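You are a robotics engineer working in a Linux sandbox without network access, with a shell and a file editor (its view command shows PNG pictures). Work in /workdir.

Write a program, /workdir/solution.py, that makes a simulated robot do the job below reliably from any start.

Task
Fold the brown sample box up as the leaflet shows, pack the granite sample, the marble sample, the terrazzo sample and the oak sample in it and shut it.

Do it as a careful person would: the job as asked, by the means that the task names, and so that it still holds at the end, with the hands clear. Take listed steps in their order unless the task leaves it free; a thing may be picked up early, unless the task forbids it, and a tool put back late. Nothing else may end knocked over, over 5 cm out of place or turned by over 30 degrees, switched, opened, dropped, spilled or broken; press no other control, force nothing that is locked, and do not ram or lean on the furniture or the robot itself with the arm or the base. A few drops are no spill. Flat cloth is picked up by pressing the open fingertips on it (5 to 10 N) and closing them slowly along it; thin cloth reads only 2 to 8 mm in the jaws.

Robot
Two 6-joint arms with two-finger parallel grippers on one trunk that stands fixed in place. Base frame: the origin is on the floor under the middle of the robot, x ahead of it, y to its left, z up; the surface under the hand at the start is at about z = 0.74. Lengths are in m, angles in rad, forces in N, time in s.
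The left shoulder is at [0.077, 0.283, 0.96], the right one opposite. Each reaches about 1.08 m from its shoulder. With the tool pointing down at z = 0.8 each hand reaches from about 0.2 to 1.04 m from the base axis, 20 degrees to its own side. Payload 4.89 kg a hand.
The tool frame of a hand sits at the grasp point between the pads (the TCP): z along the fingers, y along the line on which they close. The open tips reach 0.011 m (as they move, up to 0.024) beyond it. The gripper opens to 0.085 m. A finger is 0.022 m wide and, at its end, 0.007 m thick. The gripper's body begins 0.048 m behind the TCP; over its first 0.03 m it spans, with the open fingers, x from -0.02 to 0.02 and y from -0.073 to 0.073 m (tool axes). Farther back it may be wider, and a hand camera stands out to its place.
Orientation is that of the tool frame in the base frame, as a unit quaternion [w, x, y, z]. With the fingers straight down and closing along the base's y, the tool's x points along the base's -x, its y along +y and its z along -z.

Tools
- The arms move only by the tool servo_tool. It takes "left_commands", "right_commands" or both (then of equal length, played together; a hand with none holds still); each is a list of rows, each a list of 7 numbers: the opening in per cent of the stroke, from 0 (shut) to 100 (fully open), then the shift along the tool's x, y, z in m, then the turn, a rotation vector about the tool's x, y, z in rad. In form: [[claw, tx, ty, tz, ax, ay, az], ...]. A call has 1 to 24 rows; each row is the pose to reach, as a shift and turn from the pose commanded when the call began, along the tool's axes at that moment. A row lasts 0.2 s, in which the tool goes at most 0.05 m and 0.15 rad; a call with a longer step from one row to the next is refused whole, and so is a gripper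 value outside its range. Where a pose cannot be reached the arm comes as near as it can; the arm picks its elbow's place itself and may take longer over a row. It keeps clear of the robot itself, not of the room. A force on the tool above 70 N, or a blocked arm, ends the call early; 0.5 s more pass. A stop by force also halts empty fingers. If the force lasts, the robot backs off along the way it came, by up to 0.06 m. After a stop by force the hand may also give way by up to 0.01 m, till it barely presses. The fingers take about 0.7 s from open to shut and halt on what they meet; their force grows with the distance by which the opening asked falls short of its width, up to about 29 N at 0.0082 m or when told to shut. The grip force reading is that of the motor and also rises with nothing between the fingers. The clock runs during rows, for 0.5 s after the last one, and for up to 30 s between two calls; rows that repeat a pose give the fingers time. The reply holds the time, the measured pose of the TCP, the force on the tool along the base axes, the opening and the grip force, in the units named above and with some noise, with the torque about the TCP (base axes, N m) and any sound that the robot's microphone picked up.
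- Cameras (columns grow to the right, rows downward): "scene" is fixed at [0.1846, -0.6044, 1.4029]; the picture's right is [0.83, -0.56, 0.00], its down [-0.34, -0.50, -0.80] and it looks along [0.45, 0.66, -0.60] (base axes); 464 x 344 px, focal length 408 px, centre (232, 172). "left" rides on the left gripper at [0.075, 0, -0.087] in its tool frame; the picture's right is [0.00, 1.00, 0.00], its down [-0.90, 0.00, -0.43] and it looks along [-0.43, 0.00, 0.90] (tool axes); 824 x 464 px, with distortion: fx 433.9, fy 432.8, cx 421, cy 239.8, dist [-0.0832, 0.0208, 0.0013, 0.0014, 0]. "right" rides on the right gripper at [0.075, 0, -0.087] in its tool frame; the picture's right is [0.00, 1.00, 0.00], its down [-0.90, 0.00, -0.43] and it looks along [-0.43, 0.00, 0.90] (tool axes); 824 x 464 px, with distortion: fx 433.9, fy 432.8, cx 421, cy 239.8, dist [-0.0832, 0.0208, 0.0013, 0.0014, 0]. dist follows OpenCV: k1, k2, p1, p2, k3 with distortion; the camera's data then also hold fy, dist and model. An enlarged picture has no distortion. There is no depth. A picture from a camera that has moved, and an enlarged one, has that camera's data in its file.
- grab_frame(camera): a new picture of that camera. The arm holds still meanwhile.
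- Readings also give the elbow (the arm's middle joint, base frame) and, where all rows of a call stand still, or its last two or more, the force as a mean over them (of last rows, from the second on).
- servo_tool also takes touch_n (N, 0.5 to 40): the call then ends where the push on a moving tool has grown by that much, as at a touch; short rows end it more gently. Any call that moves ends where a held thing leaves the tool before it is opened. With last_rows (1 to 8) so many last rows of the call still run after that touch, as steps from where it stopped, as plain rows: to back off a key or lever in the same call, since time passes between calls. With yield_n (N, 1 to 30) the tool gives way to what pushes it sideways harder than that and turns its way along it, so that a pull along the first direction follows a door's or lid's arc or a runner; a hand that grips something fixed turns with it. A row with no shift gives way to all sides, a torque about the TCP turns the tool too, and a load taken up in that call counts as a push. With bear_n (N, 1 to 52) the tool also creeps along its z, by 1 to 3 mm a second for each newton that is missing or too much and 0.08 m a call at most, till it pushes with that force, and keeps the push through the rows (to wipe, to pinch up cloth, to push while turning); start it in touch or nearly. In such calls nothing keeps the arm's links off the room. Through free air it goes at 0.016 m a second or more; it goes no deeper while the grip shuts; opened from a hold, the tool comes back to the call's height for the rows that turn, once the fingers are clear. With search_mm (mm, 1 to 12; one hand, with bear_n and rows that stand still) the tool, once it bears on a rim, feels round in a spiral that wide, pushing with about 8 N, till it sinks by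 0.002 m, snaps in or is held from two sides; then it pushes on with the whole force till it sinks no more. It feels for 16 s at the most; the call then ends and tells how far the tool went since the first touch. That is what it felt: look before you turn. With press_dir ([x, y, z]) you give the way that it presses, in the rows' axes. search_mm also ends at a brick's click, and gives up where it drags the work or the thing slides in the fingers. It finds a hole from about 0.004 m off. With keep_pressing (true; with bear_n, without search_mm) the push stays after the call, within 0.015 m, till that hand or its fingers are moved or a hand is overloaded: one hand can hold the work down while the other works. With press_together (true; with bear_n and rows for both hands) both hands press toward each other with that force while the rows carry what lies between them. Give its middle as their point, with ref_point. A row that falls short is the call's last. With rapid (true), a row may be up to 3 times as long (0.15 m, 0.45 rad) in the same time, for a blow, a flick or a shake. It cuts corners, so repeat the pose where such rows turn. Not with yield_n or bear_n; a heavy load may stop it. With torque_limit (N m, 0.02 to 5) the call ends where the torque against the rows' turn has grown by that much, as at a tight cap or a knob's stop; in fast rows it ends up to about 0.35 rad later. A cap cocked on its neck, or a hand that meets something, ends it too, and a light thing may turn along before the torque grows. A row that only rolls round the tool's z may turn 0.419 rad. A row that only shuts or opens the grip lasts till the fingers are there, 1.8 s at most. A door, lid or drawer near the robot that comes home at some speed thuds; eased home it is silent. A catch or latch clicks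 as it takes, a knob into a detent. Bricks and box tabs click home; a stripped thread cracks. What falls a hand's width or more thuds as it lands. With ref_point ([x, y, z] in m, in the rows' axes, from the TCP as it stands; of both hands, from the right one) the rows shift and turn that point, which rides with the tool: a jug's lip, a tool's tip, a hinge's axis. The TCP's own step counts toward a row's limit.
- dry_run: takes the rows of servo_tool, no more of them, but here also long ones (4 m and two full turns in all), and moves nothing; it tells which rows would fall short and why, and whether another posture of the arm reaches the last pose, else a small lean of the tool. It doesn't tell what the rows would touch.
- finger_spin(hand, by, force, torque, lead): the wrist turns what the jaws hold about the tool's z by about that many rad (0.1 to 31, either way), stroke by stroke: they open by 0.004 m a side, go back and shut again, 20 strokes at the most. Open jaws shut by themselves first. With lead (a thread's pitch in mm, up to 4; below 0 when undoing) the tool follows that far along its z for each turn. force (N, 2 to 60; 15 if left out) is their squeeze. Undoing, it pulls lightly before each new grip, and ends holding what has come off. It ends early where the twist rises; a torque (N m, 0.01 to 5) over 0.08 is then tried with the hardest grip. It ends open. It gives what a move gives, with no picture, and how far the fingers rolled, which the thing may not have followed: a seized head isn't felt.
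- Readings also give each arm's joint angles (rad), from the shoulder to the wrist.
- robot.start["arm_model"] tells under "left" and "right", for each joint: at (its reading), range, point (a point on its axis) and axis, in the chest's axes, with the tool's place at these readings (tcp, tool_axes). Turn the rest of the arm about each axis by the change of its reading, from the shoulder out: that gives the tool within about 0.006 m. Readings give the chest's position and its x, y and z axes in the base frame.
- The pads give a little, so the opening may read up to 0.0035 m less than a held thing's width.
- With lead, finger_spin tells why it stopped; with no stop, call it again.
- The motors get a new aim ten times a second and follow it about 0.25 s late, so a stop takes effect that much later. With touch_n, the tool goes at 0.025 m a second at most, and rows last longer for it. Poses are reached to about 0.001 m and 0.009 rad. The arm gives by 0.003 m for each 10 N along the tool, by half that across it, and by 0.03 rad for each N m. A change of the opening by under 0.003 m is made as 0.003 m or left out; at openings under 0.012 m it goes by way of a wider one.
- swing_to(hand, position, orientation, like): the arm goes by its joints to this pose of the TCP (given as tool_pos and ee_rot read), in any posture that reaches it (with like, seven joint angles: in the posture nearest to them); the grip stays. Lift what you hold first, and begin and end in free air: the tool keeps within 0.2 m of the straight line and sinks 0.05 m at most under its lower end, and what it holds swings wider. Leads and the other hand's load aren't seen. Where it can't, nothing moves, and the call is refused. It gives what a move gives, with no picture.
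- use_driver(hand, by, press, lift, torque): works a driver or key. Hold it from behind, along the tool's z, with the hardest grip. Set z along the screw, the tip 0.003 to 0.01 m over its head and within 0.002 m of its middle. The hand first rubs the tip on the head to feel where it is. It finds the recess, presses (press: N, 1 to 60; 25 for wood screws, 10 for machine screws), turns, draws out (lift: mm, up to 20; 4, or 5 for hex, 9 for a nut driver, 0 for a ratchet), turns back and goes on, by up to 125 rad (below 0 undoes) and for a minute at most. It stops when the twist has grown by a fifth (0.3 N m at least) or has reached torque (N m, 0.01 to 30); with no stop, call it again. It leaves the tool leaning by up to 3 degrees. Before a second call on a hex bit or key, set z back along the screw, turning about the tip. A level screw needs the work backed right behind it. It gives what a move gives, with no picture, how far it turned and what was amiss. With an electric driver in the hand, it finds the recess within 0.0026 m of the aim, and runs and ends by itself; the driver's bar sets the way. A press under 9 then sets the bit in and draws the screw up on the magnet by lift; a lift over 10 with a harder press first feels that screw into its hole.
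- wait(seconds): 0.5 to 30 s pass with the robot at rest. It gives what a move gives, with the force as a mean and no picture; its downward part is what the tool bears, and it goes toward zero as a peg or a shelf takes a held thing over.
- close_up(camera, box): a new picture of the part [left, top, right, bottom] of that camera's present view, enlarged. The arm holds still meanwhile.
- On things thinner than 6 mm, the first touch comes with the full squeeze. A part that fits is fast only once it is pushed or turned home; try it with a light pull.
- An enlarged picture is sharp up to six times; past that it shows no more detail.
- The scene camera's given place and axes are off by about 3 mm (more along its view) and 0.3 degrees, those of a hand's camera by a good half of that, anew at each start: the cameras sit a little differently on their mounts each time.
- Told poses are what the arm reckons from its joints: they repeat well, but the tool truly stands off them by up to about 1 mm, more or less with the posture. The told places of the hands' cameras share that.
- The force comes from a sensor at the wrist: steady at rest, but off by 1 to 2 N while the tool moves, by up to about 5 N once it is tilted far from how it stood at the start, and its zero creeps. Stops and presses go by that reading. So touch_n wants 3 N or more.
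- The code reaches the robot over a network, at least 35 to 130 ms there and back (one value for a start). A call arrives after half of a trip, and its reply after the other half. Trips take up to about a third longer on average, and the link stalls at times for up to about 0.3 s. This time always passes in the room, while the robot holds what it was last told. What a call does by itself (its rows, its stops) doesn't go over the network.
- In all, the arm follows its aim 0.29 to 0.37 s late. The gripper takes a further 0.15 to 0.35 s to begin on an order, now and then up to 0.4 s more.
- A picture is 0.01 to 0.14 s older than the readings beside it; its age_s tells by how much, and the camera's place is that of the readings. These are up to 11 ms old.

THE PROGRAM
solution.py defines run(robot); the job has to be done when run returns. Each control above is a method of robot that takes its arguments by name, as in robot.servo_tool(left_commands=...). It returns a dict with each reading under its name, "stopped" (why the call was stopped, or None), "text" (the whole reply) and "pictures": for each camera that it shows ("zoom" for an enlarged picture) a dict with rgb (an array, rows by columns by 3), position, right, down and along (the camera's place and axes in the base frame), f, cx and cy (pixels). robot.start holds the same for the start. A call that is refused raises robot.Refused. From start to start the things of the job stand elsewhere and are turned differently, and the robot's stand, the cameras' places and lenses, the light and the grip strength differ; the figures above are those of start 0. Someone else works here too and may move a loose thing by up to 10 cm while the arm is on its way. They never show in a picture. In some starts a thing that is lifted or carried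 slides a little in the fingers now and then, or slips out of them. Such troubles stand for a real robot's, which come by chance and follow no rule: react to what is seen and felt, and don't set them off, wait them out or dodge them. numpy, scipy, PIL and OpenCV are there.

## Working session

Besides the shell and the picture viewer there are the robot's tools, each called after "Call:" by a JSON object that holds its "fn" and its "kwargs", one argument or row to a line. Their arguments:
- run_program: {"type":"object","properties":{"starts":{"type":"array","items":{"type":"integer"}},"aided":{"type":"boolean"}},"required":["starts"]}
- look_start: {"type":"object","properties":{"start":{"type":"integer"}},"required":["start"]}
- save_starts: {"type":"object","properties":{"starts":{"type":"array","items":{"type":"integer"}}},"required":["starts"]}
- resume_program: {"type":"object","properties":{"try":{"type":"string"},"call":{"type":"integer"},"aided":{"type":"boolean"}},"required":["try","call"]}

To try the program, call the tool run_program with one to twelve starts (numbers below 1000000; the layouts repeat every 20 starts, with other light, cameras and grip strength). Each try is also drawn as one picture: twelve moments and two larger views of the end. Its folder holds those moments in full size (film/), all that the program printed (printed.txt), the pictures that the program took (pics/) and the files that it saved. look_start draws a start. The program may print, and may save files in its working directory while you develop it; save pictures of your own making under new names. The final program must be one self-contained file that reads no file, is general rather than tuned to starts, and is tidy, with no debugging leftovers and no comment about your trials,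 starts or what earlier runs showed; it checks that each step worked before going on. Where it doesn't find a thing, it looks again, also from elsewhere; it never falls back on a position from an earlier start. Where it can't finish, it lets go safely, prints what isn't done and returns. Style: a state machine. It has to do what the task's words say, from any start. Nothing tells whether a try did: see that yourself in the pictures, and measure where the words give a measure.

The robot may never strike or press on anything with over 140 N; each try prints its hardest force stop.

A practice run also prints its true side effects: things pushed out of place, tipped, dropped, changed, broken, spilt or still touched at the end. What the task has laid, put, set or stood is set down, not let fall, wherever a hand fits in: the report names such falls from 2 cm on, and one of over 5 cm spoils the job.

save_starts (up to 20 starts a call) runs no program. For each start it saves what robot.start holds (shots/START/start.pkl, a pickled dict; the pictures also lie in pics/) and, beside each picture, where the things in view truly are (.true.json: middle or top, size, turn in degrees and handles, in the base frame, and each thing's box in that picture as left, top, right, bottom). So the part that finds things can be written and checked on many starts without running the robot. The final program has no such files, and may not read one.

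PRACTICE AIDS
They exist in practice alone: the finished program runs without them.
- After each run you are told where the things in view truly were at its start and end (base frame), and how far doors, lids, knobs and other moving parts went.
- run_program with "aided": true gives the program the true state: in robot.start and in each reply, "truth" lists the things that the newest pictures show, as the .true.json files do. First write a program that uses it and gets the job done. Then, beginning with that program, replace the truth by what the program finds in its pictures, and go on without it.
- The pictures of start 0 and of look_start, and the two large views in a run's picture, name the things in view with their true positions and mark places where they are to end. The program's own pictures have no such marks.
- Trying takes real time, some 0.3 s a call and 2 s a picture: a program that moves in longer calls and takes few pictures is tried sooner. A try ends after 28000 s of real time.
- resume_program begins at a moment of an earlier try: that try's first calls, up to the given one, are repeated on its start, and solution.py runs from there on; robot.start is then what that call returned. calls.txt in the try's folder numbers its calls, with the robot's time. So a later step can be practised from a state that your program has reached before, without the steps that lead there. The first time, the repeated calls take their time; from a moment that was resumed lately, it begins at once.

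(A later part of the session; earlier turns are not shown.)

```bash
cd /workdir && wc -l src/*.py && cat src/a_base.py
```

```text
  245 src/a_base.py
  353 src/b_vision.py
  255 src/c_robot.py
  532 src/d_job.py
  213 src/e_job.py
  120 src/z_aid.py
 1718 total
"""Fold the sample box as the leaflet shows, pack the four samples in it and shut it.

Lengths are in mm and angles in degrees; only Rig and View speak the robot's units.
The work is laid out in the box's own frame: u leads away from the robot, v toward the
lid and z up from the table. The "front" hand is the one on the side of the front wall,
the "rear" hand the one on the side of the lid.
"""
import re
from collections import Counter, namedtuple
from contextlib import suppress
from itertools import product

import cv2
import numpy as np
from scipy import ndimage
from scipy.spatial import cKDTree
from scipy.spatial.distance import cdist
from scipy.spatial.transform import Rotation

U, V, Z = np.eye(3)
TABLE = 740.0
NEAR, FAR = -1, 1


class Snag(Exception):
    """A step did not go as it should; the hands back off and it is tried again."""


def best(options, merit_of, enough):
    """The first option whose merit is enough, else the one with most; and that merit."""
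    rated = []
    for option in options:
        rated.append((option, merit_of(option)))
        if rated[-1][1] >= enough:
            break
    return max(rated, key=lambda pair: pair[1])


# ------------------------------------------------------------------ geometry

def vec(*xs):
    return np.array(xs, float)


def unit(v):
    return v / np.linalg.norm(v)


def sin(deg):
    return np.sin(np.radians(deg))


def cos(deg):
    return np.cos(np.radians(deg))


def swing(a, b, deg):
    """The direction a, turned by deg toward b."""
    return a * cos(deg) + b * sin(deg)


def turn(rotvec):
    """The matrix of a rotation vector in degrees."""
    return cv2.Rodrigues(np.radians(rotvec))[0]


def turn_between(a, b):
    """The rotation vector, in the axes a, that turns them into the axes b."""
    return np.degrees(Rotation.from_matrix(a.T @ b).as_rotvec())


Pose = namedtuple("Pose", "point axes gap")  # of a TCP in the base frame; gap None keeps the opening


def between(a, b, share):
    return Pose(a.point + (b.point - a.point) * share, a.axes @ turn(turn_between(a.axes, b.axes) * share), b.gap)


def interpolate(starts, ways, step, twist):
    """Cut the hands' ways, which run side by side, into steps of at most that length and turn."""
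    now, steps = {hand: starts[hand] for hand in ways}, []
    for i in range(max(map(len, ways.values()))):
        goal = {hand: way[min(i, len(way) - 1)] for hand, way in ways.items()}
        goal = {hand: p if p.gap is not None else p._replace(gap=now[hand].gap) for hand, p in goal.items()}
        count = max(max(np.linalg.norm(goal[h].point - now[h].point) / step,
                        np.linalg.norm(turn_between(now[h].axes, goal[h].axes)) / twist) for h in ways)
        count = max(1, int(np.ceil(count)))
        steps += [{h: between(now[h], goal[h], (j + 1) / count) for h in ways} for j in range(count)]
        now = goal
    return steps


def pointing(along, camera):
    """Tool axes with the fingers along a direction and the camera as near as may be to a side."""
    z = unit(along)
    x = unit(camera - z * (camera @ z))
    return np.c_[x, np.cross(z, x), z]


def leaning(toward, deg, camera):
    """Tool axes with the fingers down and the wrist leaning toward a side."""
    return pointing(-swing(Z, toward, deg), camera)


DOWN = pointing(-Z, -U)


def tip(gap=0):
    """The middle between the fingertips, in tool axes."""
    return vec(0, 0, np.interp(gap, [0, 20, 43, 60, 75, 85], [24, 24, 22, 19, 15, 11.5]))


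def tip_edge(axes, toward):
    """The point of the shut fingertips that lies farthest in a direction, in tool axes."""
    x, y, _ = toward @ axes
    return tip() + vec(11 * np.sign(x) * (abs(x) > 0.02), 7 * np.sign(y) * (abs(y) > 0.02), 0)


# ------------------------------------------------------------------ the box

CARD = 2.9
MID = CARD / 2
SIDE_U, WALL_V, EAR_V = 91.5, 86.5, 83.2
WALL, WALL_TOP, INNER_WALL = 49.1, 6.8, 47.7
LID, WING_U, FLAP = 163.1, 87.0, 41.0
RIM = WALL + CARD
SAMPLE = vec(48, 60, 20)
SAMPLE_NAMES = ["granite", "marble", "terrazzo", "oak"]
# Where the samples go, and which side of them the jaws span. The middle comes first, since
# the fingers need the room beside it; the upper layer is a reserve.
Slot = namedtuple("Slot", "u v width layer heading", defaults=(0, 0))
SLOTS = [Slot(0, 36, 48), Slot(0, -33, 48), Slot(53.5, 1.5, 60), Slot(-53.5, 1.5, 60), Slot(0, 36, 48, 1), Slot(0, -33, 48, 1)]
LEAFLET_LEAN = 33

Panel = namedtuple("Panel", "parent hinge outward outline")  # as it lies in the flat blank


def cut_blank():
    """The panels of the blank; those that come in pairs are named (kind, NEAR or FAR)."""
    def both_sides(half):
        return half + [(-u, v) for u, v in reversed(half)]

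    panels = {
        "floor": (None, (0, 0), V, both_sides([(91.5, -86.5), (91.5, 86.5)])),
        "front": ("floor", (0, -86.5), -V, both_sides([(93, -86.5), (93, -135.5)])),
        "top": ("front", (0, -135.5), -V, both_sides([(88.7, -135.5), (88.7, -142.3)])),
        "inner": ("top", (0, -142.3), -V, both_sides([(88.7, -142.3), (86, -190)])),
        "back": ("floor", (0, 86.5), V, both_sides([(91.7, 86.5), (91.7, 135.6)])),
        "lid": ("back", (0, 135.6), V, both_sides([(88, 135.6), (88, 298.7)])),
        "flap": ("lid", (0, 298.7), V, both_sides([(82, 298.7), (70.5, 339.5)])),
    }
    pairs = {
        "side": ("floor", (91.5, 0), U, [(91.5, -83.5), (139.2, -83.5), (139.2, 83.5), (91.5, 83.5)]),
        "front ear": ("side", (0, -83.2), -V,
                      [(94.5, -83.2), (139, -83.2), (139, -123.5), (129, -143.5), (94.5, -143.5)]),
        "back ear": ("side", (0, 83.2), V, [(94.5, 83.2), (139, 83.2), (139, 119.5), (129, 139.5), (94.5, 139.5)]),
        "tab": ("inner", (0, -190), -V, [(69, -190), (67, -193), (37, -193), (35, -190)]),
        "wing": ("lid", (87, 0), U,
                 [(87, 142), (94, 144), (102, 149), (111, 158), (119, 170), (128, 187), (128, 276), (87, 292)]),
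    }
    blank = {name: Panel(parent, vec(*hinge, MID), outward, vec(*[(u, v, MID) for u, v in outline]))
             for name, (parent, hinge, outward, outline) in panels.items()}
    for (kind, (parent, hinge, outward, outline)), s in product(pairs.items(), (NEAR, FAR)):
        flip = vec(s, 1, 1)
        blank[kind, s] = Panel((parent, s) if parent in pairs else parent, vec(*hinge, MID) * flip, outward * flip,
                               vec(*[(u, v, MID) for u, v in outline]) * flip)
    return blank


BLANK = cut_blank()
CREASES = [name for name in BLANK if name != "floor" and name[0] != "tab"]


class Place:
    """A frame on the table, mirrored if its sense is -1."""

    def __init__(self, x, y, heading, sense=1, height=0):
        self.x, self.y, self.heading, self.sense = x, y, heading, sense
        self.origin = vec(x, y, TABLE + height)
        self.axes = np.c_[swing(U, V, heading), sense * swing(V, -U, heading), Z]

    def to_base(self, points):
        return self.origin + points @ self.axes.T

    def from_base(self, points):
        return (points - self.origin) @ self.axes

    def distance(self, other):
        return np.linalg.norm(self.origin - other.origin)

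    def pose(self, point, axes=DOWN, ref=tip(), gap=None):
        """The pose that puts the tool's point ref at a point of this frame."""
        return Pose(self.to_base(point - axes @ ref), self.axes @ axes * vec(1, self.sense, 1), gap)

    def where(self, pose, ref=tip()):
        """Where in this frame a pose puts the tool's point ref."""
        return self.from_base(pose.point + pose.axes @ (ref * vec(1, self.sense, 1)))


def fold_up(folds):
    """For each panel, the rotation and shift that take it from the flat blank to these fold angles."""
    moves = {None: (np.eye(3), np.zeros(3))}
    for name, panel in BLANK.items():
        axes, shift = moves[panel.parent]
        fold = turn(vec(panel.outward[1], -panel.outward[0], 0) * folds.get(name, 0))
        moves[name] = axes @ fold, shift + axes @ (panel.hinge - fold @ panel.hinge)
    return moves


def lid_axes(back, lid):
    """The middle of the lid's hinge, the way along the lid and the normal on its inner face."""
    return vec(0, WALL_V, MID) + WALL * swing(V, Z, back), swing(V, Z, back + lid), swing(Z, -V, back + lid)


def on_panel(hinge, outward, inward, angle, reach):
    """The point of a panel's outer face at that reach from its hinge, when folded toward inward."""
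    return hinge + reach * swing(outward, inward, angle) - MID * swing(inward, -outward, angle)


def box_solids(place, folds):
    """The corners of each panel, in the base frame."""
    moves = fold_up(folds)
    return [place.to_base(np.vstack([panel.outline - Z * MID, panel.outline + Z * MID]) @ moves[name][0].T + moves[name][1])
            for name, panel in BLANK.items()]


def sample_solids(place, depth=SAMPLE[2]):
    """The corners of a sample, from its top down to that depth."""
    return [place.to_base(np.array(list(product((-0.5, 0.5), (-0.5, 0.5), (1, 1 - depth / SAMPLE[2])))) * SAMPLE)]


def box_points(place, folds, spacing=8):
    """Points that cover the box, in the base frame."""
    moves, points = fold_up(folds), []
    for name, panel in BLANK.items():
        low, high = panel.outline.min(0), panel.outline.max(0)
        grid = product(*(np.linspace(low[i], high[i], int((high[i] - low[i]) / spacing) + 2) for i in range(2)), [MID])
        points.append(np.array(list(grid)) @ moves[name][0].T + moves[name][1])
    return place.to_base(np.vstack(points))


def sample_points(place, level=1, share=1):
    """A grid of points across that share of a sample, at a level from its bottom (0) to its top (1)."""
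    steps = np.linspace(-0.5, 0.5, 10) * share
    return place.to_base(np.array(list(product(steps, steps, [level]))) * SAMPLE)
```

```bash
cd /workdir && cat src/b_vision.py
```

```text
# ------------------------------------------------------------------ seeing

def pick(image, pixels):
    """The values of an image at a table of pixels; 0 outside it."""
    table = np.float32(pixels).reshape(-1, *pixels.shape[-2:])
    return cv2.remap(image, table, None, cv2.INTER_LINEAR).reshape(pixels.shape[:-1] + image.shape[2:])


def vote(value, width):
    """Evidence from -1 (surely not) to 1 (surely so)."""
    return np.float32(np.clip(value / width, -1, 1))


class Camera:
    """What has been learnt of a hand's camera."""

    def __init__(self):
        self.offset = np.zeros(7)  # shift and turn on its mount, and the pixels by which blur swells things
        self.cast, self.gain = None, 1.0


class View:
    """A picture freed of distortion, with the hues of its pixels.

    red is -0.25 on the green table and 0 on card and grey things; warm is 0.3 on card
    and 0 on the table and grey things; light is 0 on the table.
    """

    HUES = vec([0.9, 0.43], [-1.33, 0.47], [0.43, -0.9])

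    def __init__(self, picture, camera, arms):
        self.camera = camera
        self.position = np.array(picture["position"]) * 1000
        self.axes = Rotation.from_matrix(np.array([picture[k] for k in ("right", "down", "along")]).T).as_matrix()
        f, cx, cy = (picture[k] for k in ("f", "cx", "cy"))
        self.focal, self.centre, self.shape = 0.94 * f, vec(cx, cy), picture["rgb"].shape[:2]
        lens = vec([f, 0, cx], [0, picture.get("fy", f), cy], [0, 0, 1])
        pinhole = vec([self.focal, 0, cx], [0, self.focal, cy], [0, 0, 1])
        source, _ = cv2.initUndistortRectifyMap(lens, picture.get("dist"), None, pinhole, self.shape[::-1], cv2.CV_32FC2)
        light = np.log(cv2.GaussianBlur(np.float32(picture["rgb"]), (0, 0), 0.8) + 4)
        hue = np.float32(light @ self.HUES)
        if camera.cast is None:
            table = hue[..., 0] < np.percentile(hue[..., 0], (5, 90)).mean()
            camera.cast = np.float32([np.median(hue[~table, 0]), np.median(hue[table, 1])])
        self.red, self.warm = np.moveaxis(pick((hue - camera.cast) * camera.gain, source), 2, 0)
        self.light = pick(light[..., 1], source)
        self.clear = np.uint8(pick(np.ones(self.shape), source) > 0.999)
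        for ball in arms:
            depth = (ball[:3] - self.position) @ self.axes[:, 2]
            if depth > ball[3] + 15:
                centre = tuple(map(int, self.project(ball[:3])))
                cv2.circle(self.clear, centre, int(self.focal * (1.15 * ball[3] + 1) / depth + 4), 0, -1)
        self.thing = vote(self.red + 0.095, 0.07) * self.clear
        self.light -= np.median(self.light[self.thing <= np.percentile(self.thing, 10)])
        lit = cv2.dilate(self.light, np.ones((5, 5))) > -0.75
        self.card = vote(self.warm - np.interp(self.light, [0, 0.3], [0.16, 0.12]), 0.07) * self.clear * (lit & (self.red < 0.09))

    def project(self, points):
        shift, twist = self.camera.offset[:3], self.camera.offset[3:6]
        local = (points - self.position - self.axes @ shift) @ (self.axes @ turn(twist))
        return self.centre + self.focal * local[..., :2] / np.maximum(local[..., 2:], 10)

    def hulls(self, solids):
        """The pixels of the corners of convex solids, and for each solid the corners round its outline."""
        pixels, ends = self.project(np.vstack(solids)), np.cumsum([0] + [len(solid) for solid in solids])
        return pixels, [a + cv2.convexHull(np.float32(pixels[a:b]), returnPoints=False)[:, 0]
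                        for a, b in zip(ends, ends[1:])]

    def cover(self, solids):
        """The mask of the pixels that solids cover."""
        pixels, hulls = self.hulls(solids)
        mask = np.zeros(self.shape, np.uint8)
        for hull in hulls:
            cv2.fillConvexPoly(mask, np.int32(pixels[hull] * 16), 1, shift=4)
        return mask

    def match(self, solids, layer, reach):
        """Look across the solids' outline for the layer's nearest edge, every few pixels.

        Gives a function that tells by how many pixels such solids miss the edges found,
        and the number of places where an edge should have shown.
        """
        pixels, hulls = self.hulls(solids)
        marks = [(a, b, (i + 0.5) / count) for hull in hulls for a, b in zip(hull, np.roll(hull, -1))
                 for count in [min(80, int(np.linalg.norm(pixels[b] - pixels[a]) / 5))] for i in range(count)]
        a, b, share = (np.array(column) for column in zip(*marks or [(0, 1, 0)]))
        along = pixels[b] - pixels[a]
        spots = pixels[a] + along * share[:, None]
        normals = along[:, ::-1] * vec(1, -1) / (np.linalg.norm(along, axis=1, keepdims=True) + 1e-9)
        steps = np.arange(-reach - 3, reach + 4)
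        across = spots[:, None] + normals[:, None] * steps[:, None]
        profile = pick(layer, across)
        due = ~pick(self.cover(solids), across)[:, reach + 5:reach + 9].any(1) & profile[:, [reach, reach + 6]].all(1)
        window = np.lib.stride_tricks.sliding_window_view(profile, 8, axis=1)
        edge = (window[..., 3] > 0) & (window[..., 4] <= 0) & (window[..., :3].mean(2) > 0.5) & (window[..., 5:].mean(2) < -0.5)
        offsets = np.where(edge, steps[3:-4] + window[..., 3] / (abs(window[..., 3] - window[..., 4]) + 1e-9), np.inf)
        offset = offsets[np.arange(len(spots)), np.abs(offsets).argmin(1)]
        keep = due & np.isfinite(offset)
        a, b, share, normals = a[keep], b[keep], share[keep, None], normals[keep]
        found = spots[keep] + normals * offset[keep, None]

        def misses(moved):
            corners = self.project(np.vstack(moved))
            return ((corners[a] * (1 - share) + corners[b] * share - found) * normals).sum(1) + self.camera.offset[6]

        return misses, due.sum()


def fit_outline(layers, solids_of, guess, spread, reaches=(14, 10, 7, 5, 3, 3)):
    """Adjust values, within about their spread, till the outline of their solids lies on the edges in the views.

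    Gives the values and, for each view, at how many places the outline fits and at how many it should.
    """
    change = np.zeros(len(guess))
    for reach in reaches:
        matches = [view.match(solids_of(guess + change * spread), layer, reach) for view, layer in layers.items()]

        def misses(at):
            solids = solids_of(guess + at * spread)
            return np.concatenate([miss(solids) for miss, _ in matches])

        now = misses(change)
        slopes = np.array([misses(change + 0.01 * e) - now for e in np.eye(len(guess))]) / 0.01
        weights = 0.15 / (1 + (now / (0.35 * reach)) ** 2)
        change -= np.linalg.solve(slopes * weights @ slopes.T + np.eye(len(guess)), slopes @ (weights * now) + change)
    solids = solids_of(guess + change * spread)
    return guess + change * spread, np.array([((np.abs(miss(solids)) < 2.2).sum(), due) for miss, due in matches])


class Sight:
    """What is known of the box, the samples and the leaflet behind them."""

    def __init__(self, rig):
        self.rig = rig
        self.cameras = {hand: Camera() for hand in rig.hands}
        self.box = None
        self.folds = dict.fromkeys(CREASES, 0)
        self.loose, self.packed = {}, {}  # the samples' names, by their places and by their slots
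        self.leaflet = np.zeros((0, 3))

    def take(self, hand):
        picture = self.rig.robot.grab_frame(camera=hand.name)["pictures"][hand.name]
        other, = (h for h in self.rig.hands if h is not hand)
        arms = np.vstack([placed(gripper_balls(hand.gap), hand.pose.axes, hand.pose.point),
                          other.arm.balls(other.joints, other.pose)])
        return View(picture, self.cameras[hand], arms)

    # ---- the box

    def search_box(self, views, centre, span, step, turns):
        """The place, on a grid and with one of these (heading, sense), where the box covers most card."""
        steps = np.arange(-span, span + 1, step)
        grid = np.array([(centre[0] + x, centre[1] + y, 0) for x, y in product(steps, steps)])
        layers = {view: cv2.blur(view.card, (step // 2 + 1,) * 2) for view in views}
        found = []
        for heading, sense in turns:
            points = grid[:, None] + box_points(Place(0, 0, heading, sense), self.folds, 35)
            scores = sum(pick(layer, view.project(points)).sum(1) for view, layer in layers.items())
            found.append((scores.max(), *grid[scores.argmax(), :2], heading, sense))
        return Place(*max(found)[1:])

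    def relocate(self, views, span, twist):
        for span, step, twist, pace in ((span, 15, twist, 7), (16, 4, 6, 1.5)):
            turns = [(self.box.heading + t, self.box.sense) for t in np.arange(-twist, twist + 1, pace)]
            self.box = self.search_box(views, self.box.origin, span, step, turns)

    def scan_folds(self, views, panels, expected):
        """Try each of these folds at all angles, alone and against the next, for the box that covers most card."""
        def score(folds):
            solids = box_solids(self.box, folds)
            covered = sum((view.card[::3, ::3] * view.cover(solids)[::3, ::3]).sum() for view in views)
            return covered - 1.5 * sum(min(abs(folds[name] - expected[name]), 30) for name in panels)

        for name in reversed(panels):
            children = [child for child in panels if BLANK[child].parent == name]
            trials = [self.folds]
            for angle, against in product(range(0, 100, 6), [[]] + [children] * bool(children)):
                bent = {child: np.clip(self.folds[child] + self.folds[name] - angle, 0, 105) for child in against}
                trials.append({**self.folds, name: angle, **bent})
            self.folds = max(trials, key=score)

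    def fit_box(self, views, panels=(), cameras=()):
        """Measure the box's place, these folds and the mounts of these cameras; tell how well each view fits."""
        def solids_of(values):
            for camera, offset in zip(cameras, values[3 + len(CREASES):].reshape(-1, 7)):
                camera.offset = offset
            return box_solids(Place(*values[:3], self.box.sense), dict(zip(CREASES, values[3:])))

        guess = np.r_[self.box.x, self.box.y, self.box.heading, [self.folds[n] for n in CREASES], np.zeros(7 * len(cameras))]
        slack = [8 if name in panels else 3 if self.folds[name] > 5 else 0.5 for name in CREASES]
        spread = np.r_[10, 10, 4, slack, [1.2, 1.2, 2, 0.15, 0.15, 0.15, 1] * len(cameras)]
        values, counts = fit_outline({view: view.card for view in views}, solids_of, guess, spread)
        self.box = Place(*values[:3], self.box.sense)
        self.folds.update({name: angle for name, angle in zip(CREASES, values[3:]) if name in panels})
        return (counts[:, 0] + 1) / (counts[:, 1] + 8)

    def find_blank(self, views):
        """Find the flat blank, whichever way round it lies; tell whether it was found."""
        found = []
        for sense in (1, -1):
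            self.box = self.search_box(views, (560, 0), 300, 20, product(range(-90, 91, 9), [sense]))
            self.relocate(views, 15, 7)
            found.append((self.fit_box(views), self.box))
        fit, self.box = max(found, key=lambda trial: trial[0].sum())
        return fit.max() > 0.6

    def calibrate(self, views):
        """True the cameras' mounts and colours on the flat blank; tell whether all views agree."""
        if self.fit_box(views, cameras=list(self.cameras.values())).min() < 0.6:
            return False
        for camera in self.cameras.values():
            card = [view.warm[view.cover(box_solids(self.box, self.folds)) & view.clear > 0]
                    for view in views if view.camera is camera]
            camera.gain *= 0.28 / float(np.median(np.concatenate(card)))
        return True

    def follow(self, views, panels):
        """Measure the box anew, wherever near it has got to; tell whether it was found."""
        box, folds = self.box, self.folds
        for span in (0, 135):
            self.box, self.folds = box, dict(folds)
            if span:
                self.relocate(views, span, 42)
            fit = self.fit_box(views, panels)
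            for _ in range(2 if panels else 0):
                self.scan_folds(views, panels, folds)
                fit = self.fit_box(views, panels)
            if fit.mean() > 0.65:
                return True
        self.box, self.folds = box, folds
        return False

    # ---- the samples and the leaflet

    def in_slot(self, slot):
        x, y, _ = self.box.to_base(vec(slot.u, slot.v, 0))
        return Place(x, y, self.box.heading + slot.heading, height=CARD + slot.layer * SAMPLE[2])

    def sample_layers(self, views):
        """Where each view shows something that is neither the table nor the box."""
        layers = {}
        for view in views:
            box = cv2.dilate(view.cover(box_solids(self.box, self.folds)), np.ones((9, 9)))
            odd = np.maximum.reduce([0.14 - view.warm, view.red - 0.1, view.warm + view.red - 0.42])
            layers[view] = np.minimum(view.thing, np.where(box, vote(odd, 0.05), 1)) * view.clear
        return layers

    @staticmethod
    def chart(layers, points):
        """The mean of what the views tell of these points."""
        told = np.array([pick(layer, view.project(points)) for view, layer in layers.items()])
        return told.sum(0) / np.maximum(1, np.abs(told).sum(0))

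    def fit_sample(self, layers, spot):
        """The place of a sample near a spot, and how well it stands out in the best view, up to 1."""
        height = CARD if np.abs(self.box.from_base(spot)[:2]).max() < WALL_V else 0

        def solids_of(values):  # polished sides mirror the table, so not all of their depth may show
            return sample_solids(Place(*values[:3], height=height), np.clip(values[3], 1, SAMPLE[2]))

        def contrast(place):
            shown = []
            for view, layer in layers.items():
                pixels, (hull,) = view.hulls(sample_solids(place))
                ring = np.linspace(pixels[hull], pixels[np.roll(hull, 1)], 8, endpoint=False).reshape(-1, 2)
                ring += 0.16 * (ring - pixels.mean(0))
                top = view.project(sample_points(place, share=0.9))
                shown.append((np.sign(pick(layer, top)).mean() - np.sign(pick(layer, ring)).mean()) / 2)
            return np.mean(shown) / 10 + max(shown) * 0.9

        def fitted(x, y, heading):
            values, _ = fit_outline(layers, solids_of, vec(x, y, heading, 14), vec(10, 10, 25, 4), (24, 14, 8, 5, 3))
            return Place(*values[:3], height=height)

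        rough, _ = best([fitted(*spot[:2], heading) for heading in range(0, 180, 30)], contrast, enough=1)
        place = fitted(rough.x, rough.y, rough.heading)
        return place, contrast(place)

    @staticmethod
    def name_sample(view, place):
        pixels = view.project(sample_points(place, share=0.7))
        red, warm = np.median(pick(view.red, pixels)), np.median(pick(view.warm, pixels))
        if red + warm < 0.13:
            return "granite" if np.median(pick(view.light, pixels)) < 0.08 else "marble"
        return "oak" if warm > 3 * red else "terrazzo"

    def spot_samples(self, views):
        """Forget the samples that are seen to be gone, and note those that show in these views."""
        layers = self.sample_layers(views)
        raised = [solid for solid in box_solids(self.box, self.folds) if solid[:, 2].max() > TABLE + 15]
        unhidden = {view: layer * (1 - view.cover(raised)) if raised else layer for view, layer in layers.items()}

        def gone(place):
            return self.chart(unhidden, sample_points(place, share=0.7)).mean() < -0.5

        self.loose = {place: name for place, name in self.loose.items() if not gone(place)}
        self.packed = {slot: name for slot, name in self.packed.items() if not gone(self.in_slot(slot))}
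        for (view, layer), slot in product(layers.items(), self.packed):
            layer[view.cover(sample_solids(self.in_slot(slot))) > 0] = -1
        grid = np.dstack(np.meshgrid(np.arange(200, 1050, 4), np.arange(-680, 680, 4), [TABLE + 12], indexing="ij"))
        radius = np.hypot(*np.mgrid[-14:15, -14:15]) * 4
        disc, ring = radius < 23, abs(radius - 50) < 5
        score = cv2.filter2D(self.chart(layers, grid), -1, disc / disc.sum() - ring / ring.sum())
        while score.max() > 1.1:
            spot = grid[np.unravel_index(score.argmax(), score.shape)]
            score[np.linalg.norm(grid - spot, axis=2) < 45] = 0
            patch = sample_points(Place(*spot[:2], 0), 0.6)
            showing = sorted(views, key=lambda view: -pick(layers[view], view.project(patch)).mean())
            place, contrast = self.fit_sample({view: layers[view] for view in showing[:3]}, spot)
            name = self.name_sample(showing[0], place)
            if contrast > 0.78 and self.is_news(place, name):
                self.loose = {p: n for p, n in self.loose.items() if p.distance(place) > 40} | {place: name}

    def is_news(self, place, name):
        """Whether a sample's place differs from the known ones, and is not just a shaded corner of the box."""
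        if place.origin[2] > TABLE:
            reach = np.abs(self.box.from_base(sample_points(place))[:, :2]).max()
            if reach > SIDE_U + 2 or name in self.loose.values():
                return False
        return all(place.distance(known) > 15 for known in self.loose)

    def inspect(self, view, sample):
        """Measure a sample from close by. Gives its place, or None if it is not there."""
        name = self.loose.pop(sample)
        place, contrast = self.fit_sample(self.sample_layers([view]), sample.origin)
        if contrast < 0.6:
            return None
        self.loose[place] = name
        return place

    def find_leaflet(self, views):
        """Find the line where the table gives way to the leaflet, and stand its leaning sheet on that."""
        layers = self.sample_layers(views)
        grid = np.dstack(np.meshgrid(np.arange(500, 1020, 3), np.arange(-600, 600, 3), [TABLE], indexing="ij"))
        before, on, behind = (self.chart(layers, grid + shift * U) for shift in (-5, 0, 90))
        foot = grid[(before < -0.5) & (on > 0) & (behind > -0.3)]
        normals = np.array([swing(U, V, angle) for angle in np.arange(-45, 45, 0.5)])
        depths = foot @ normals.T
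        support = (np.abs(depths[:, None] - depths[None, ::5]) < 3).sum(0)
        if support.max(initial=0) < 50:
            return
        point, way = np.unravel_index(support.argmax(), support.shape)
        line = foot[::5][point] + np.outer(np.arange(-450, 451, 6), np.cross(Z, normals[way]))
        stretch, _ = ndimage.label(self.chart(layers, line + 12 * normals[way]) > -0.6)
        line = line[ndimage.binary_dilation(stretch == stretch[len(line) // 2], iterations=2)]
        self.leaflet = np.vstack([line + rise * swing(Z, normals[way], LEAFLET_LEAN) for rise in range(0, 320, 8)])

    def obstacles(self, but=None, with_box=False):
        """A tree of the points that the arms have to keep clear of."""
        points = [self.leaflet] + [sample_points(place, level) for place in self.loose if place is not but for level in (0.3, 1)]
        if with_box:
            points += [box_points(self.box, self.folds)] + [sample_points(self.in_slot(slot)) for slot in self.packed]
        return cKDTree(np.vstack(points))
```

```bash
cd /workdir && cat src/c_robot.py
```

```text
# ------------------------------------------------------------------ the arms

def gripper_balls(gap):
    """Balls (x, y, z, radius) in tool axes that cover the gripper and its camera."""
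    half, end = gap / 2, tip(gap)[2]
    balls = [(0, 0, -68, 20), (0, 0, -92, 39), (0, 0, -120, 39)]
    for s in (-1, 1):
        balls += [(0, 22 * s, -70, 20), (82, 12 * s, -97, 20), (55, 12 * s, -110, 12), (-38, 12 * s, -95, 14)]
        for x in (-1, 1):
            balls += [(7.5 * x, s * (half + 3.5), end - d, 3.5) for d in (3.5, 12, 22, 32)]
            balls += [(7 * x, s * (half + y), end - d, 7.5) for d, y in ((13, 6), (25, 11), (37, 17), (48, 23))]
            knuckle = np.linspace((s * (half + 22), end - 48), (s * (52 + 0.27 * half), -66), 4)[1:]
            balls += [(10 * x, y, z, 10) for y, z in knuckle]
    return np.array(balls, float)


def placed(balls, axes, shift):
    return np.c_[balls[:, :3] @ axes.T + shift, balls[:, 3]]


class Arm:
    """The kinematics of one arm, to weigh moves before they are made. Joint angles are in rad."""

    JOINTS = [0, 1, 3, 4, 5, 6]

    def __init__(self, model, chest):
        self.home = np.array(model["at"])[self.JOINTS]
        self.low, self.high = np.array(model["range"])[self.JOINTS].T
        self.pivots = (np.array(model["point"])[self.JOINTS] + chest) * 1000
        self.spindles = np.array([unit(a) for a in np.array(model["axis"], float)[self.JOINTS]])
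        self.tcp = (np.array(model["tcp"]) + chest) * 1000
        self.tool = Rotation.from_matrix(np.array(model["tool_axes"]).T).as_matrix()

        def tube(a, b, radius, count):
            return np.c_[np.linspace(a, b, count), np.full(count, radius)]

        _, shoulder, elbow, first, second, _ = self.pivots
        third = self.tcp - 242 * self.tool[:, 2]
        across, onward = unit(second - first), unit(third - second)
        self.links = [
            (1, tube(shoulder, elbow + 131 * across, 88, 8)),
            (2, tube(elbow, elbow + 131 * across, 70, 3)),
            (2, tube(elbow, first, 45, 9)),
            (2, tube(first - 20 * across, first + 50 * across, 42, 3)),
            (3, tube(second, second - 60 * across, 40, 2)),
            (3, tube(second - 25 * onward, second + 50 * onward, 42, 4)),
            (4, tube(third - 25 * self.tool[:, 2], third + 90 * self.tool[:, 2], 42, 6)),
        ]

    def chain(self, joints):
        """The rotation and shift of each link from where it is in the model."""
        axes, shift, moves = np.eye(3), np.zeros(3), []
        turns = Rotation.from_rotvec(self.spindles * (joints - self.home)[:, None]).as_matrix()
        for pivot, joint in zip(self.pivots, turns):
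            axes, shift = axes @ joint, shift + axes @ (pivot - joint @ pivot)
            moves.append((axes, shift))
        return moves

    def solve(self, pose, joints):
        """The joint angles next to the given ones that reach a pose, or None."""
        for _ in range(15):
            moves = self.chain(joints)
            point, axes = moves[-1][0] @ self.tcp + moves[-1][1], moves[-1][0] @ self.tool
            error = np.r_[pose.point - point, 300 * axes @ np.radians(turn_between(axes, pose.axes))]
            if np.abs(error).max() < 1:
                return joints
            spindles = np.array([r @ a for (r, _), a in zip(moves, self.spindles)])
            pivots = np.array([r @ p + t for (r, t), p in zip(moves, self.pivots)])
            jacobian = np.c_[np.cross(spindles, point - pivots), 300 * spindles].T
            change = np.linalg.solve(jacobian.T @ jacobian + 10 * np.eye(6), jacobian.T @ error)
            joints = np.clip(joints + np.clip(change, -0.3, 0.3), self.low, self.high)
        return None

    def slack(self, joints):
        """How far the joints are from their limits, from a stretched elbow and from a straight wrist."""
        limits = np.degrees(np.minimum(joints - self.low, self.high - joints))
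        return min(limits.min(), limits[2] - 8, np.degrees(np.arcsin(abs(np.sin(joints[4])))) - 12)

    def balls(self, joints, pose):
        moves = self.chain(joints)
        return np.vstack([placed(balls, *moves[link]) for link, balls in self.links]
                         + [placed(gripper_balls(pose.gap), pose.axes, pose.point)])


class Hand:
    """One hand: its readings, the pose that it was last told, and moves of it alone."""

    def __init__(self, rig, name):
        self.rig, self.name = rig, name
        self.arm = Arm(rig.robot.start["arm_model"][name], np.array(rig.robot.start["chest position"]))
        self.aim = self.pose
        self.zero = np.zeros(3)

    def reading(self, name):
        return np.array(self.rig.readings[f"{self.name}_{name}"], float)

    @property
    def gap(self):
        return float(self.reading("finger_gap")) * 1000

    @property
    def pose(self):
        axes = Rotation.from_quat(np.roll(self.reading("ee_rot"), -1)).as_matrix()
        return Pose(self.reading("tool_pos") * 1000, axes, self.gap)

    @property
    def joints(self):
        return self.reading("joint angles")[Arm.JOINTS]

    @property
    def force(self):
        return self.reading("contact_force") - self.zero

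    def take_aim(self):
        """Count the next moves from where the hand really is."""
        self.aim = self.pose._replace(gap=self.aim.gap)

    def tare(self):
        """With the hand at rest and free, count moves and forces from here."""
        self.take_aim()
        self.zero = self.reading("contact_force")

    def shifted(self, shift, gap=None):
        return Pose(self.aim.point + shift, self.aim.axes, gap)

    def reaches(self, *way):
        joints = self.joints
        for step in interpolate({self: self.aim}, {self: way}, 100, 25):
            joints = self.arm.solve(step[self], joints)
            if joints is None:
                return False
        return True

    def move(self, *way, **how):
        return self.rig.move({self: way}, **how)

    def set_gap(self, gap):
        self.move(self.shifted(0, gap), dwell=3)

    def approach(self, *way):
        """Go slowly where nothing should be in the way."""
        if self.move(*way, step=10, touch=10):
            raise Snag(f"the {self.name} hand met something in its way")
        self.tare()

    def bear(self, push, tolerance=2.5, alone=False):
        """Press with that force (if alone, with none across it); tell whether it was reached."""
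        heed = np.eye(3) if alone else np.outer(unit(push), unit(push))
        for _ in range(5):
            missing = heed @ (push + self.force)
            if np.abs(missing).max() < tolerance:
                return True
            self.move(self.shifted(np.clip(0.36 * missing, -6, 6)), step=4, dwell=1)
        return np.abs(heed @ (push + self.force)).max() < 2 * tolerance

    def ease_off(self):
        """Take the push off without sliding."""
        self.move(self.pose._replace(gap=None), step=5)


class Rig:
    """Both hands, moved along ways of poses."""

    ROWS = 24

    def __init__(self, robot):
        self.robot = robot
        self.readings = robot.start
        self.clicked = False
        self.left, self.right = self.hands = [Hand(self, "left"), Hand(self, "right")]

    def move(self, ways, step=45, twist=8, dwell=0, touch=None, carrying=False):
        """Move the hands along their ways together; tell whether a touch ended the move."""
        steps = interpolate({hand: hand.aim for hand in ways}, ways, step, twist)
        steps += steps[-1:] * dwell
        while steps:
            count = min(self.ROWS, int(140 / twist)) if self.turns_far(steps) else self.ROWS
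            batch = steps[:count]
            orders = {f"{hand.name}_commands": [self.row(hand.aim, s[hand]) for s in batch] for hand in ways}
            if touch:
                orders["touch_n"] = touch
            try:
                self.note(self.robot.servo_tool(**orders))
            except self.robot.Refused as refusal:
                raise Snag(refusal) from refusal
            for hand in ways:
                hand.aim = batch[-1][hand]
            why = self.readings["stopped"]
            if "out of reach" in self.readings["text"]:
                why = "a limit of the arm's reach was met"
            if why:
                row = re.search(r"row (\d+)", why)
                rest = {hand: [s.get(hand, hand.aim) for s in steps[int(row[1]) - 1 if row else 0:]] for hand in self.hands}
                for hand in self.hands:
                    hand.take_aim()
                if "held thing" in why and not carrying:  # only springy card that gave way
                    return self.move(rest, step, twist, 0, touch)
                if touch and not re.search("held thing|limit|block", why):
                    return True
                raise Snag(why)
            steps = steps[count:]
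        return False

    def turns_far(self, steps):
        return any(np.linalg.norm(turn_between(hand.aim.axes, pose.axes)) > 140
                   for step in steps[:self.ROWS] for hand, pose in step.items())

    @staticmethod
    def row(start, pose):
        shift = (pose.point - start.point) @ start.axes / 1000
        rotvec = np.radians(turn_between(start.axes, pose.axes))
        return [float(x) for x in (np.clip(pose.gap / 0.85, 0, 100), *shift, *rotvec)]

    def wait(self, seconds):
        self.note(self.robot.wait(seconds=seconds))

    def note(self, readings):
        self.readings = readings
        self.clicked |= "click" in readings["text"]

    def margin(self, ways, obstacles=None, load=None, starts=None):
        """The least room that the hands' ways leave: in mm to obstacles and the other arm, in degrees in the joints.

        load holds the balls, in tool axes, of what the moving hand carries.
        """
        poses = {hand: hand.aim for hand in self.hands}
        joints = {hand: hand.joints for hand in self.hands}
        least, steps = np.inf, []
        for moving, weigh in ([(starts, False)] if starts else []) + [(ways, True)]:
            for step in interpolate(poses, moving, 30 if weigh else 150, 15 if weigh else 30):
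                poses.update(step)
                steps.append(dict(poses))
                for hand, pose in step.items():
                    joints[hand] = hand.arm.solve(pose, joints[hand])
                    if joints[hand] is None:
                        return -np.inf
                if not weigh:
                    continue
                balls = {hand: hand.arm.balls(joints[hand], poses[hand]) for hand in self.hands}
                a, b = balls.values()
                least = min(least, (cdist(a[:, :3], b[:, :3]) - a[:, 3:] - b[:, 3]).min() - 12)
                for hand, pose in step.items() if obstacles else ():
                    own = balls[hand] if load is None else np.vstack([balls[hand], placed(load, pose.axes, pose.point)])
                    least = min(least, hand.arm.slack(joints[hand]), (obstacles.query(own[:, :3])[0] - own[:, 3]).min())
        return least - 50 if least > -10 and self.falls_short(steps) else least

    def falls_short(self, steps):
        """Ask the robot whether it would fail to reach any of these poses."""
        steps = steps[::-1][::len(steps) // self.ROWS + 1][::-1]
        orders = {f"{hand.name}_commands": [self.row(hand.aim, step[hand]) for step in steps] for hand in self.hands}
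        with suppress(self.robot.Refused):
            return "fall short" in self.robot.dry_run(**orders)["text"]
        return False
```

```bash
cd /workdir && sed -n 1,300p src/d_job.py
```

```text
# ------------------------------------------------------------------ the job

SIDES = [("side", FAR), ("side", NEAR)]
EARS = [("front ear", NEAR), ("front ear", FAR), ("back ear", FAR), ("back ear", NEAR)]
WINGS = [("wing", FAR), ("wing", NEAR)]
ROLL = ["front", "top", "inner"]
COVER = ["back", "lid"]
# Places of the left hand from which it looks over the table; the right hand mirrors them.
STATIONS = [(420, 240, 1090), (640, 240, 1060), (480, 430, 1060), (740, 370, 1080), (540, 130, 1070)]
Carry = namedtuple("Carry", "hand take put height detour")
CREEP = 6  # seconds for which a fold is held, so that the card springs back less


class Job:
    """The state machine. Each state looks whether its step is done; if so it names the next
    state, if not it does the step and names itself."""

    def __init__(self, robot):
        self.rig = Rig(robot)
        self.sight = Sight(self.rig)
        self.chosen, self.snagged = [], Counter()

    def run(self):
        state, visits = self.survey, Counter()
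        while state and visits[state] < 12:
            visits[state] += 1
            self.chosen.clear()
            try:
                state = state()
            except Snag as snag:
                print(f"{state.__name__}: {snag}")
                self.snagged.update(self.chosen)
                self.back_off()
        if state:
            self.back_off()
            print(f"not done: {state.__name__.replace('_', ' ')}, and the steps after it")
        if len(self.sight.packed) < len(SAMPLE_NAMES):
            print("not packed:", ", ".join(name for name in SAMPLE_NAMES if name not in self.sight.packed.values()))

    # ---- what all states share

    @property
    def box(self):
        return self.sight.box

    @property
    def folds(self):
        return self.sight.folds

    @property
    def front(self):
        return self.rig.right if self.box.sense > 0 else self.rig.left

    @property
    def rear(self):
        return self.other(self.front)

    def other(self, hand):
        return self.rig.left if hand is self.rig.right else self.rig.right

    def own(self, hand):
        """The direction, in the box's frame, of a hand's own side."""
        return -V if hand is self.front else V

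    def choose(self, options, room_of, enough):
        """The first option that leaves enough room, and that room; options that led to a snag come last."""
        option, room = best(sorted(options, key=self.snagged.__getitem__), room_of, enough)
        self.chosen.append(option)
        return option, room

    def nudge(self, hand, shift, gap=None):
        return hand.shifted(self.box.axes @ shift, gap)

    def over_the_top(self, hand, goal):
        """A way to a pose that crosses above the box; a wound wrist turns the long way round."""
        level = box_points(self.box, self.folds, 200)[:, 2].max() + 55
        level = max(level, TABLE + 84, min(hand.aim.point[2], goal.point[2]))
        start, end = (p._replace(point=vec(*p.point[:2], max(level, p.point[2]))) for p in (hand.aim, goal))
        short = between(start, end, 0.5)
        long = short._replace(axes=short.axes @ turn(Z * 180))
        unwind = not hand.reaches(short, end) and hand.reaches(long, end)
        return [start, long if unwind else short, end, goal]

    def travel(self, goals):
        """Take free hands to these poses; one waits for the other if they would come too close."""
        ways = {hand: self.over_the_top(hand, goal) for hand, goal in goals.items()}
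        if len(ways) > 1:
            orders = [ways] + [{**ways, hand: [hand.aim] * len(way) + way} for hand, way in ways.items()]
            ways, _ = best(orders, lambda order: self.rig.margin(order), enough=8)
        self.rig.move(ways)

    def lookout(self, hand, u=-55, z=290):
        return self.box.pose(vec(u, 0, z) + 130 * self.own(hand), gap=85)

    def look(self, panels=(), hands=None):
        """Measure the box's place and these folds with the cameras of the free hands; both also note the samples."""
        hands = hands or self.rig.hands
        for spot in ((), (-20, 340), (-90, 340)):
            self.travel({hand: self.lookout(hand, *spot) for hand in hands})
            views = [self.sight.take(hand) for hand in hands]
            if self.sight.follow(views, panels):
                if len(views) > 1:
                    self.sight.spot_samples(views)
                return
        raise Snag("the box does not look as it should")

    def back_off(self):
        """Let go of everything and draw both hands back along their fingers."""
        for hand in self.rig.hands:
            with suppress(Snag):
                hand.ease_off()
                if hand.gap > 2:
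                    hand.set_gap(min(85, hand.gap + 35))
            if hand.aim.point[2] < TABLE + 240:
                with suppress(Snag):
                    hand.move(hand.shifted(-60 * hand.aim.axes[:, 2]), step=12)
            hand.take_aim()

    def pin_pose(self, hand, spot, height):
        axes = leaning(self.own(hand), 30, self.own(hand))
        return self.box.pose(spot + Z * height, axes, tip_edge(axes, -Z), 0)

    def pin(self, hand, spot, newtons=52, brace=0 * U):
        """Press the box's floor on the table with one hand, braced to a side, and look at it with the other."""
        helper = self.other(hand)
        self.travel({hand: self.pin_pose(hand, spot, 70), helper: self.lookout(helper)})
        hand.approach(self.pin_pose(hand, spot, CARD + 7))
        hand.move(self.pin_pose(hand, spot, CARD - 0.33 * newtons), step=5, dwell=1)
        if not hand.bear(self.box.axes @ brace - Z * newtons, 3.5, alone=True):
            raise Snag("nothing to press on")
        self.look(hands=[helper])
        if np.linalg.norm(self.box.where(hand.pose, tip_edge(self.box.axes.T @ hand.aim.axes, -Z))[:2] - spot[:2]) > 25:
            raise Snag("the box has been moved")

    def unpin(self, hand):
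        hand.ease_off()
        hand.move(self.nudge(hand, Z * 6), step=5)

    def pinch_pose(self, hand, s, reach, lean, height=0, gap=None):
        axes = leaning(self.own(hand), lean, self.own(hand))
        return self.box.pose(vec(s * SIDE_U, 0, 28 + height) + reach * self.own(hand), axes, gap=gap)

    def pinch(self, hand, s, reach, lean):
        """Take a side wall between the fingers, which stands it upright, and look with the other hand."""
        helper = self.other(hand)
        out = self.box.axes @ U * s * 30 * cos(self.folds["side", s])
        above, low = (self.pinch_pose(hand, s, reach, lean, height, 44) for height in (50, 0))
        self.travel({hand: above._replace(point=above.point + out), helper: self.lookout(helper)})
        hand.approach(low._replace(point=low.point + out))
        hand.move(low, low._replace(gap=0), step=5, dwell=3)
        if not 1.5 < hand.gap < 7:
            raise Snag("the side wall is not between the fingers")

    def unpinch(self, hand):
        hand.ease_off()
        hand.set_gap(44)
        hand.move(self.nudge(hand, Z * 50))

    # ---- finding the things

    def overview(self, x, y, z):
        self.rig.move({hand: [Pose(vec(x, side * y, z), DOWN, 85)] for hand, side in zip(self.rig.hands, (1, -1))})
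        return [self.sight.take(hand) for hand in self.rig.hands]

    def find_samples(self):
        for station in STATIONS:
            if len(self.sight.loose) + len(self.sight.packed) < len(SAMPLE_NAMES):
                self.sight.spot_samples(self.overview(*station))

    def survey(self):
        """Find the blank, true the cameras on it, and find the samples and the leaflet."""
        views = self.overview(*STATIONS[0])
        for station in STATIONS[1:]:
            views = views[-2:] + self.overview(*station)
            if self.sight.find_blank(views):
                break
        else:
            raise Snag("the blank is not in sight")
        close = []
        for hand in self.rig.hands:
            helper = self.other(hand)
            self.rig.move({helper: [self.box.pose(vec(-60, 0, 290) + 300 * self.own(helper))]})
            for angle in (70, 0, -70):
                camera = self.box.axes.T @ -swing(U, V if hand is self.rig.right else -V, angle)
                hand.move(self.box.pose(vec(-20, 20, 250), pointing(-Z, camera)))
                close.append(self.sight.take(hand))
        if not self.sight.calibrate(close):
            raise Snag("the pictures of the blank do not agree")
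        self.sight.find_leaflet(views + close)
        self.sight.spot_samples(views + close)
        self.rig.move({hand: [self.lookout(hand)] for hand in self.rig.hands})
        self.find_samples()
        return self.raise_sides

    # ---- leaflet step 2: the sides

    def pry_pose(self, outward, point):
        """An upright finger whose tip touches that point from outside."""
        axes = leaning(outward, -1, -U if abs(outward @ U) > 0.5 else outward)
        return self.box.pose(point, axes, tip_edge(axes, -outward), 0)

    def pry(self, hand, hinge, outward, length, start, top):
        """Press a fingertip against a panel's edge and lift it along its arc by friction."""
        edge = hinge + length * swing(outward, Z, start)
        beside = vec(*edge[:2], max(0, edge[2] - 10)) + 6 * outward
        self.travel({hand: self.pry_pose(outward, beside + Z * 60)})
        hand.approach(self.pry_pose(outward, beside + Z * 6))
        hand.move(self.pry_pose(outward, beside - outward - Z * 1.7), step=3, dwell=1)
        if beside[2] == 0:
            hand.bear(-Z * 4.5, 1.3)
        hand.move(self.nudge(hand, -12.5 * outward), step=3, dwell=1)
        if start < 10 and not hand.bear(self.box.axes @ outward * -21, 2):
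            raise Snag("the finger found no edge")

        def rise(angle):
            return (length - 8) * swing(outward, Z, angle) + Z * 0.4 * min(angle, 4)

        for end, pace in ((max(36, start + 6), 1.5), (top, 3)):  # slowly while the crease gives way
            angles = np.linspace(start, end, int((end - start) / pace) + 1)[1:]
            hand.move(*[self.nudge(hand, rise(angle) - rise(start)) for angle in angles], step=5)
            start = end
            if end < top and hand.force @ self.box.axes @ swing(outward, Z, end) < 2:
                raise Snag("the edge slipped off the finger")

    def side_room(self, s, hand, reach):
        spot = vec(s * SIDE_U, 0, MID) + reach * self.own(hand)
        way = [self.pry_pose(s * U, spot + s * U * (WALL + 6) + Z * z) for z in (60, 0)]
        way.append(self.pry_pose(s * U, on_panel(spot, s * U, Z, 136, 37)))
        holder = self.other(hand)
        starts = {hand: way[:1], holder: [self.pin_pose(holder, 25 * self.own(holder), 0)]}
        return self.rig.margin({hand: way}, self.sight.obstacles(), starts=starts)

    def raise_sides(self):
        self.look(SIDES)
        todo = [side for side in SIDES if self.folds[side] < 68]
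        if not todo:
            return self.fold_ears
        s = todo[0][1]
        options = [(hand, reach) for reach in (30, 5, 55, 70) for hand in (self.front, self.rear)]
        (hand, reach), room = self.choose(options, lambda option: self.side_room(s, *option), enough=4)
        if room < 2:
            return self.make_room
        holder = self.other(hand)
        self.pin(holder, 25 * self.own(holder), brace=8 * s * U)
        hinge, outward = vec(s * SIDE_U, 0, MID) + reach * self.own(hand), s * U
        angle = self.folds["side", s]

        def arc(t):
            return self.pry_pose(outward, on_panel(hinge, outward, Z, t, np.interp(t, [56, 90], [43, 37])))

        if angle < 45:
            self.pry(hand, hinge - Z * MID, outward, WALL, angle, 56)
            angle = 60
        else:
            start = on_panel(hinge, outward, Z, angle, 40) + outward * 18
            self.travel({hand: self.pry_pose(outward, start + Z * 60)})
            hand.approach(self.pry_pose(outward, start))
        hand.move(*map(arc, np.linspace(angle, 136, 14)), step=7)
        self.rig.wait(CREEP)
        hand.move(self.nudge(hand, 20 * outward + Z * 15), self.nudge(hand, 40 * outward + Z * 50), step=10)
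        self.folds["side", s] = 78
        self.unpin(holder)
        return self.raise_sides

    def make_room(self):
        """Slide the blank away from what keeps the fingers from its edges."""
        clear = self.sight.obstacles()
        flat = box_points(self.box, self.folds, 15)
        shifts = [r * swing(U, V, a) for r in (20, 35) for a in range(0, 360, 30)]
        shift = max(shifts, key=lambda s: clear.query(flat + self.box.axes @ s)[0].min() - 0.2 * np.linalg.norm(s))
        hand = self.front
        self.pin(hand, 60 * V, newtons=15)
        hand.move(self.nudge(hand, shift * 1.1), step=5, dwell=1)
        self.unpin(hand)
        return self.raise_sides

    # ---- leaflet step 3: the ears

    def fold_ears(self):
        self.look(SIDES + EARS)
        todo = [ear for ear in EARS if self.folds[ear] < 75]
        if not todo:
            return self.raise_front
        for ear in todo:
            self.fold_ear(*ear)
        return self.fold_ears

    def fold_ear(self, kind, s):
        hand = self.front if kind == "front ear" else self.rear
        holder, outward = self.other(hand), self.own(hand)
        self.pinch(holder, s, 30, 30)
        rest, self.folds["side", s] = self.folds["side", s], 90
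        self.look(hands=[hand])
        hinge = vec(s * SIDE_U, 0, 30) + EAR_V * outward

        def arc(t, height=0):
            normal = -swing(-s * U, -outward, t)
            girth = max(np.abs(normal) @ vec(11, 7, 0), np.abs(normal) @ vec(7.5, 18, 0))
            return self.box.pose(on_panel(hinge, outward, -s * U, t, 34) + girth * normal + Z * height, gap=0)
```

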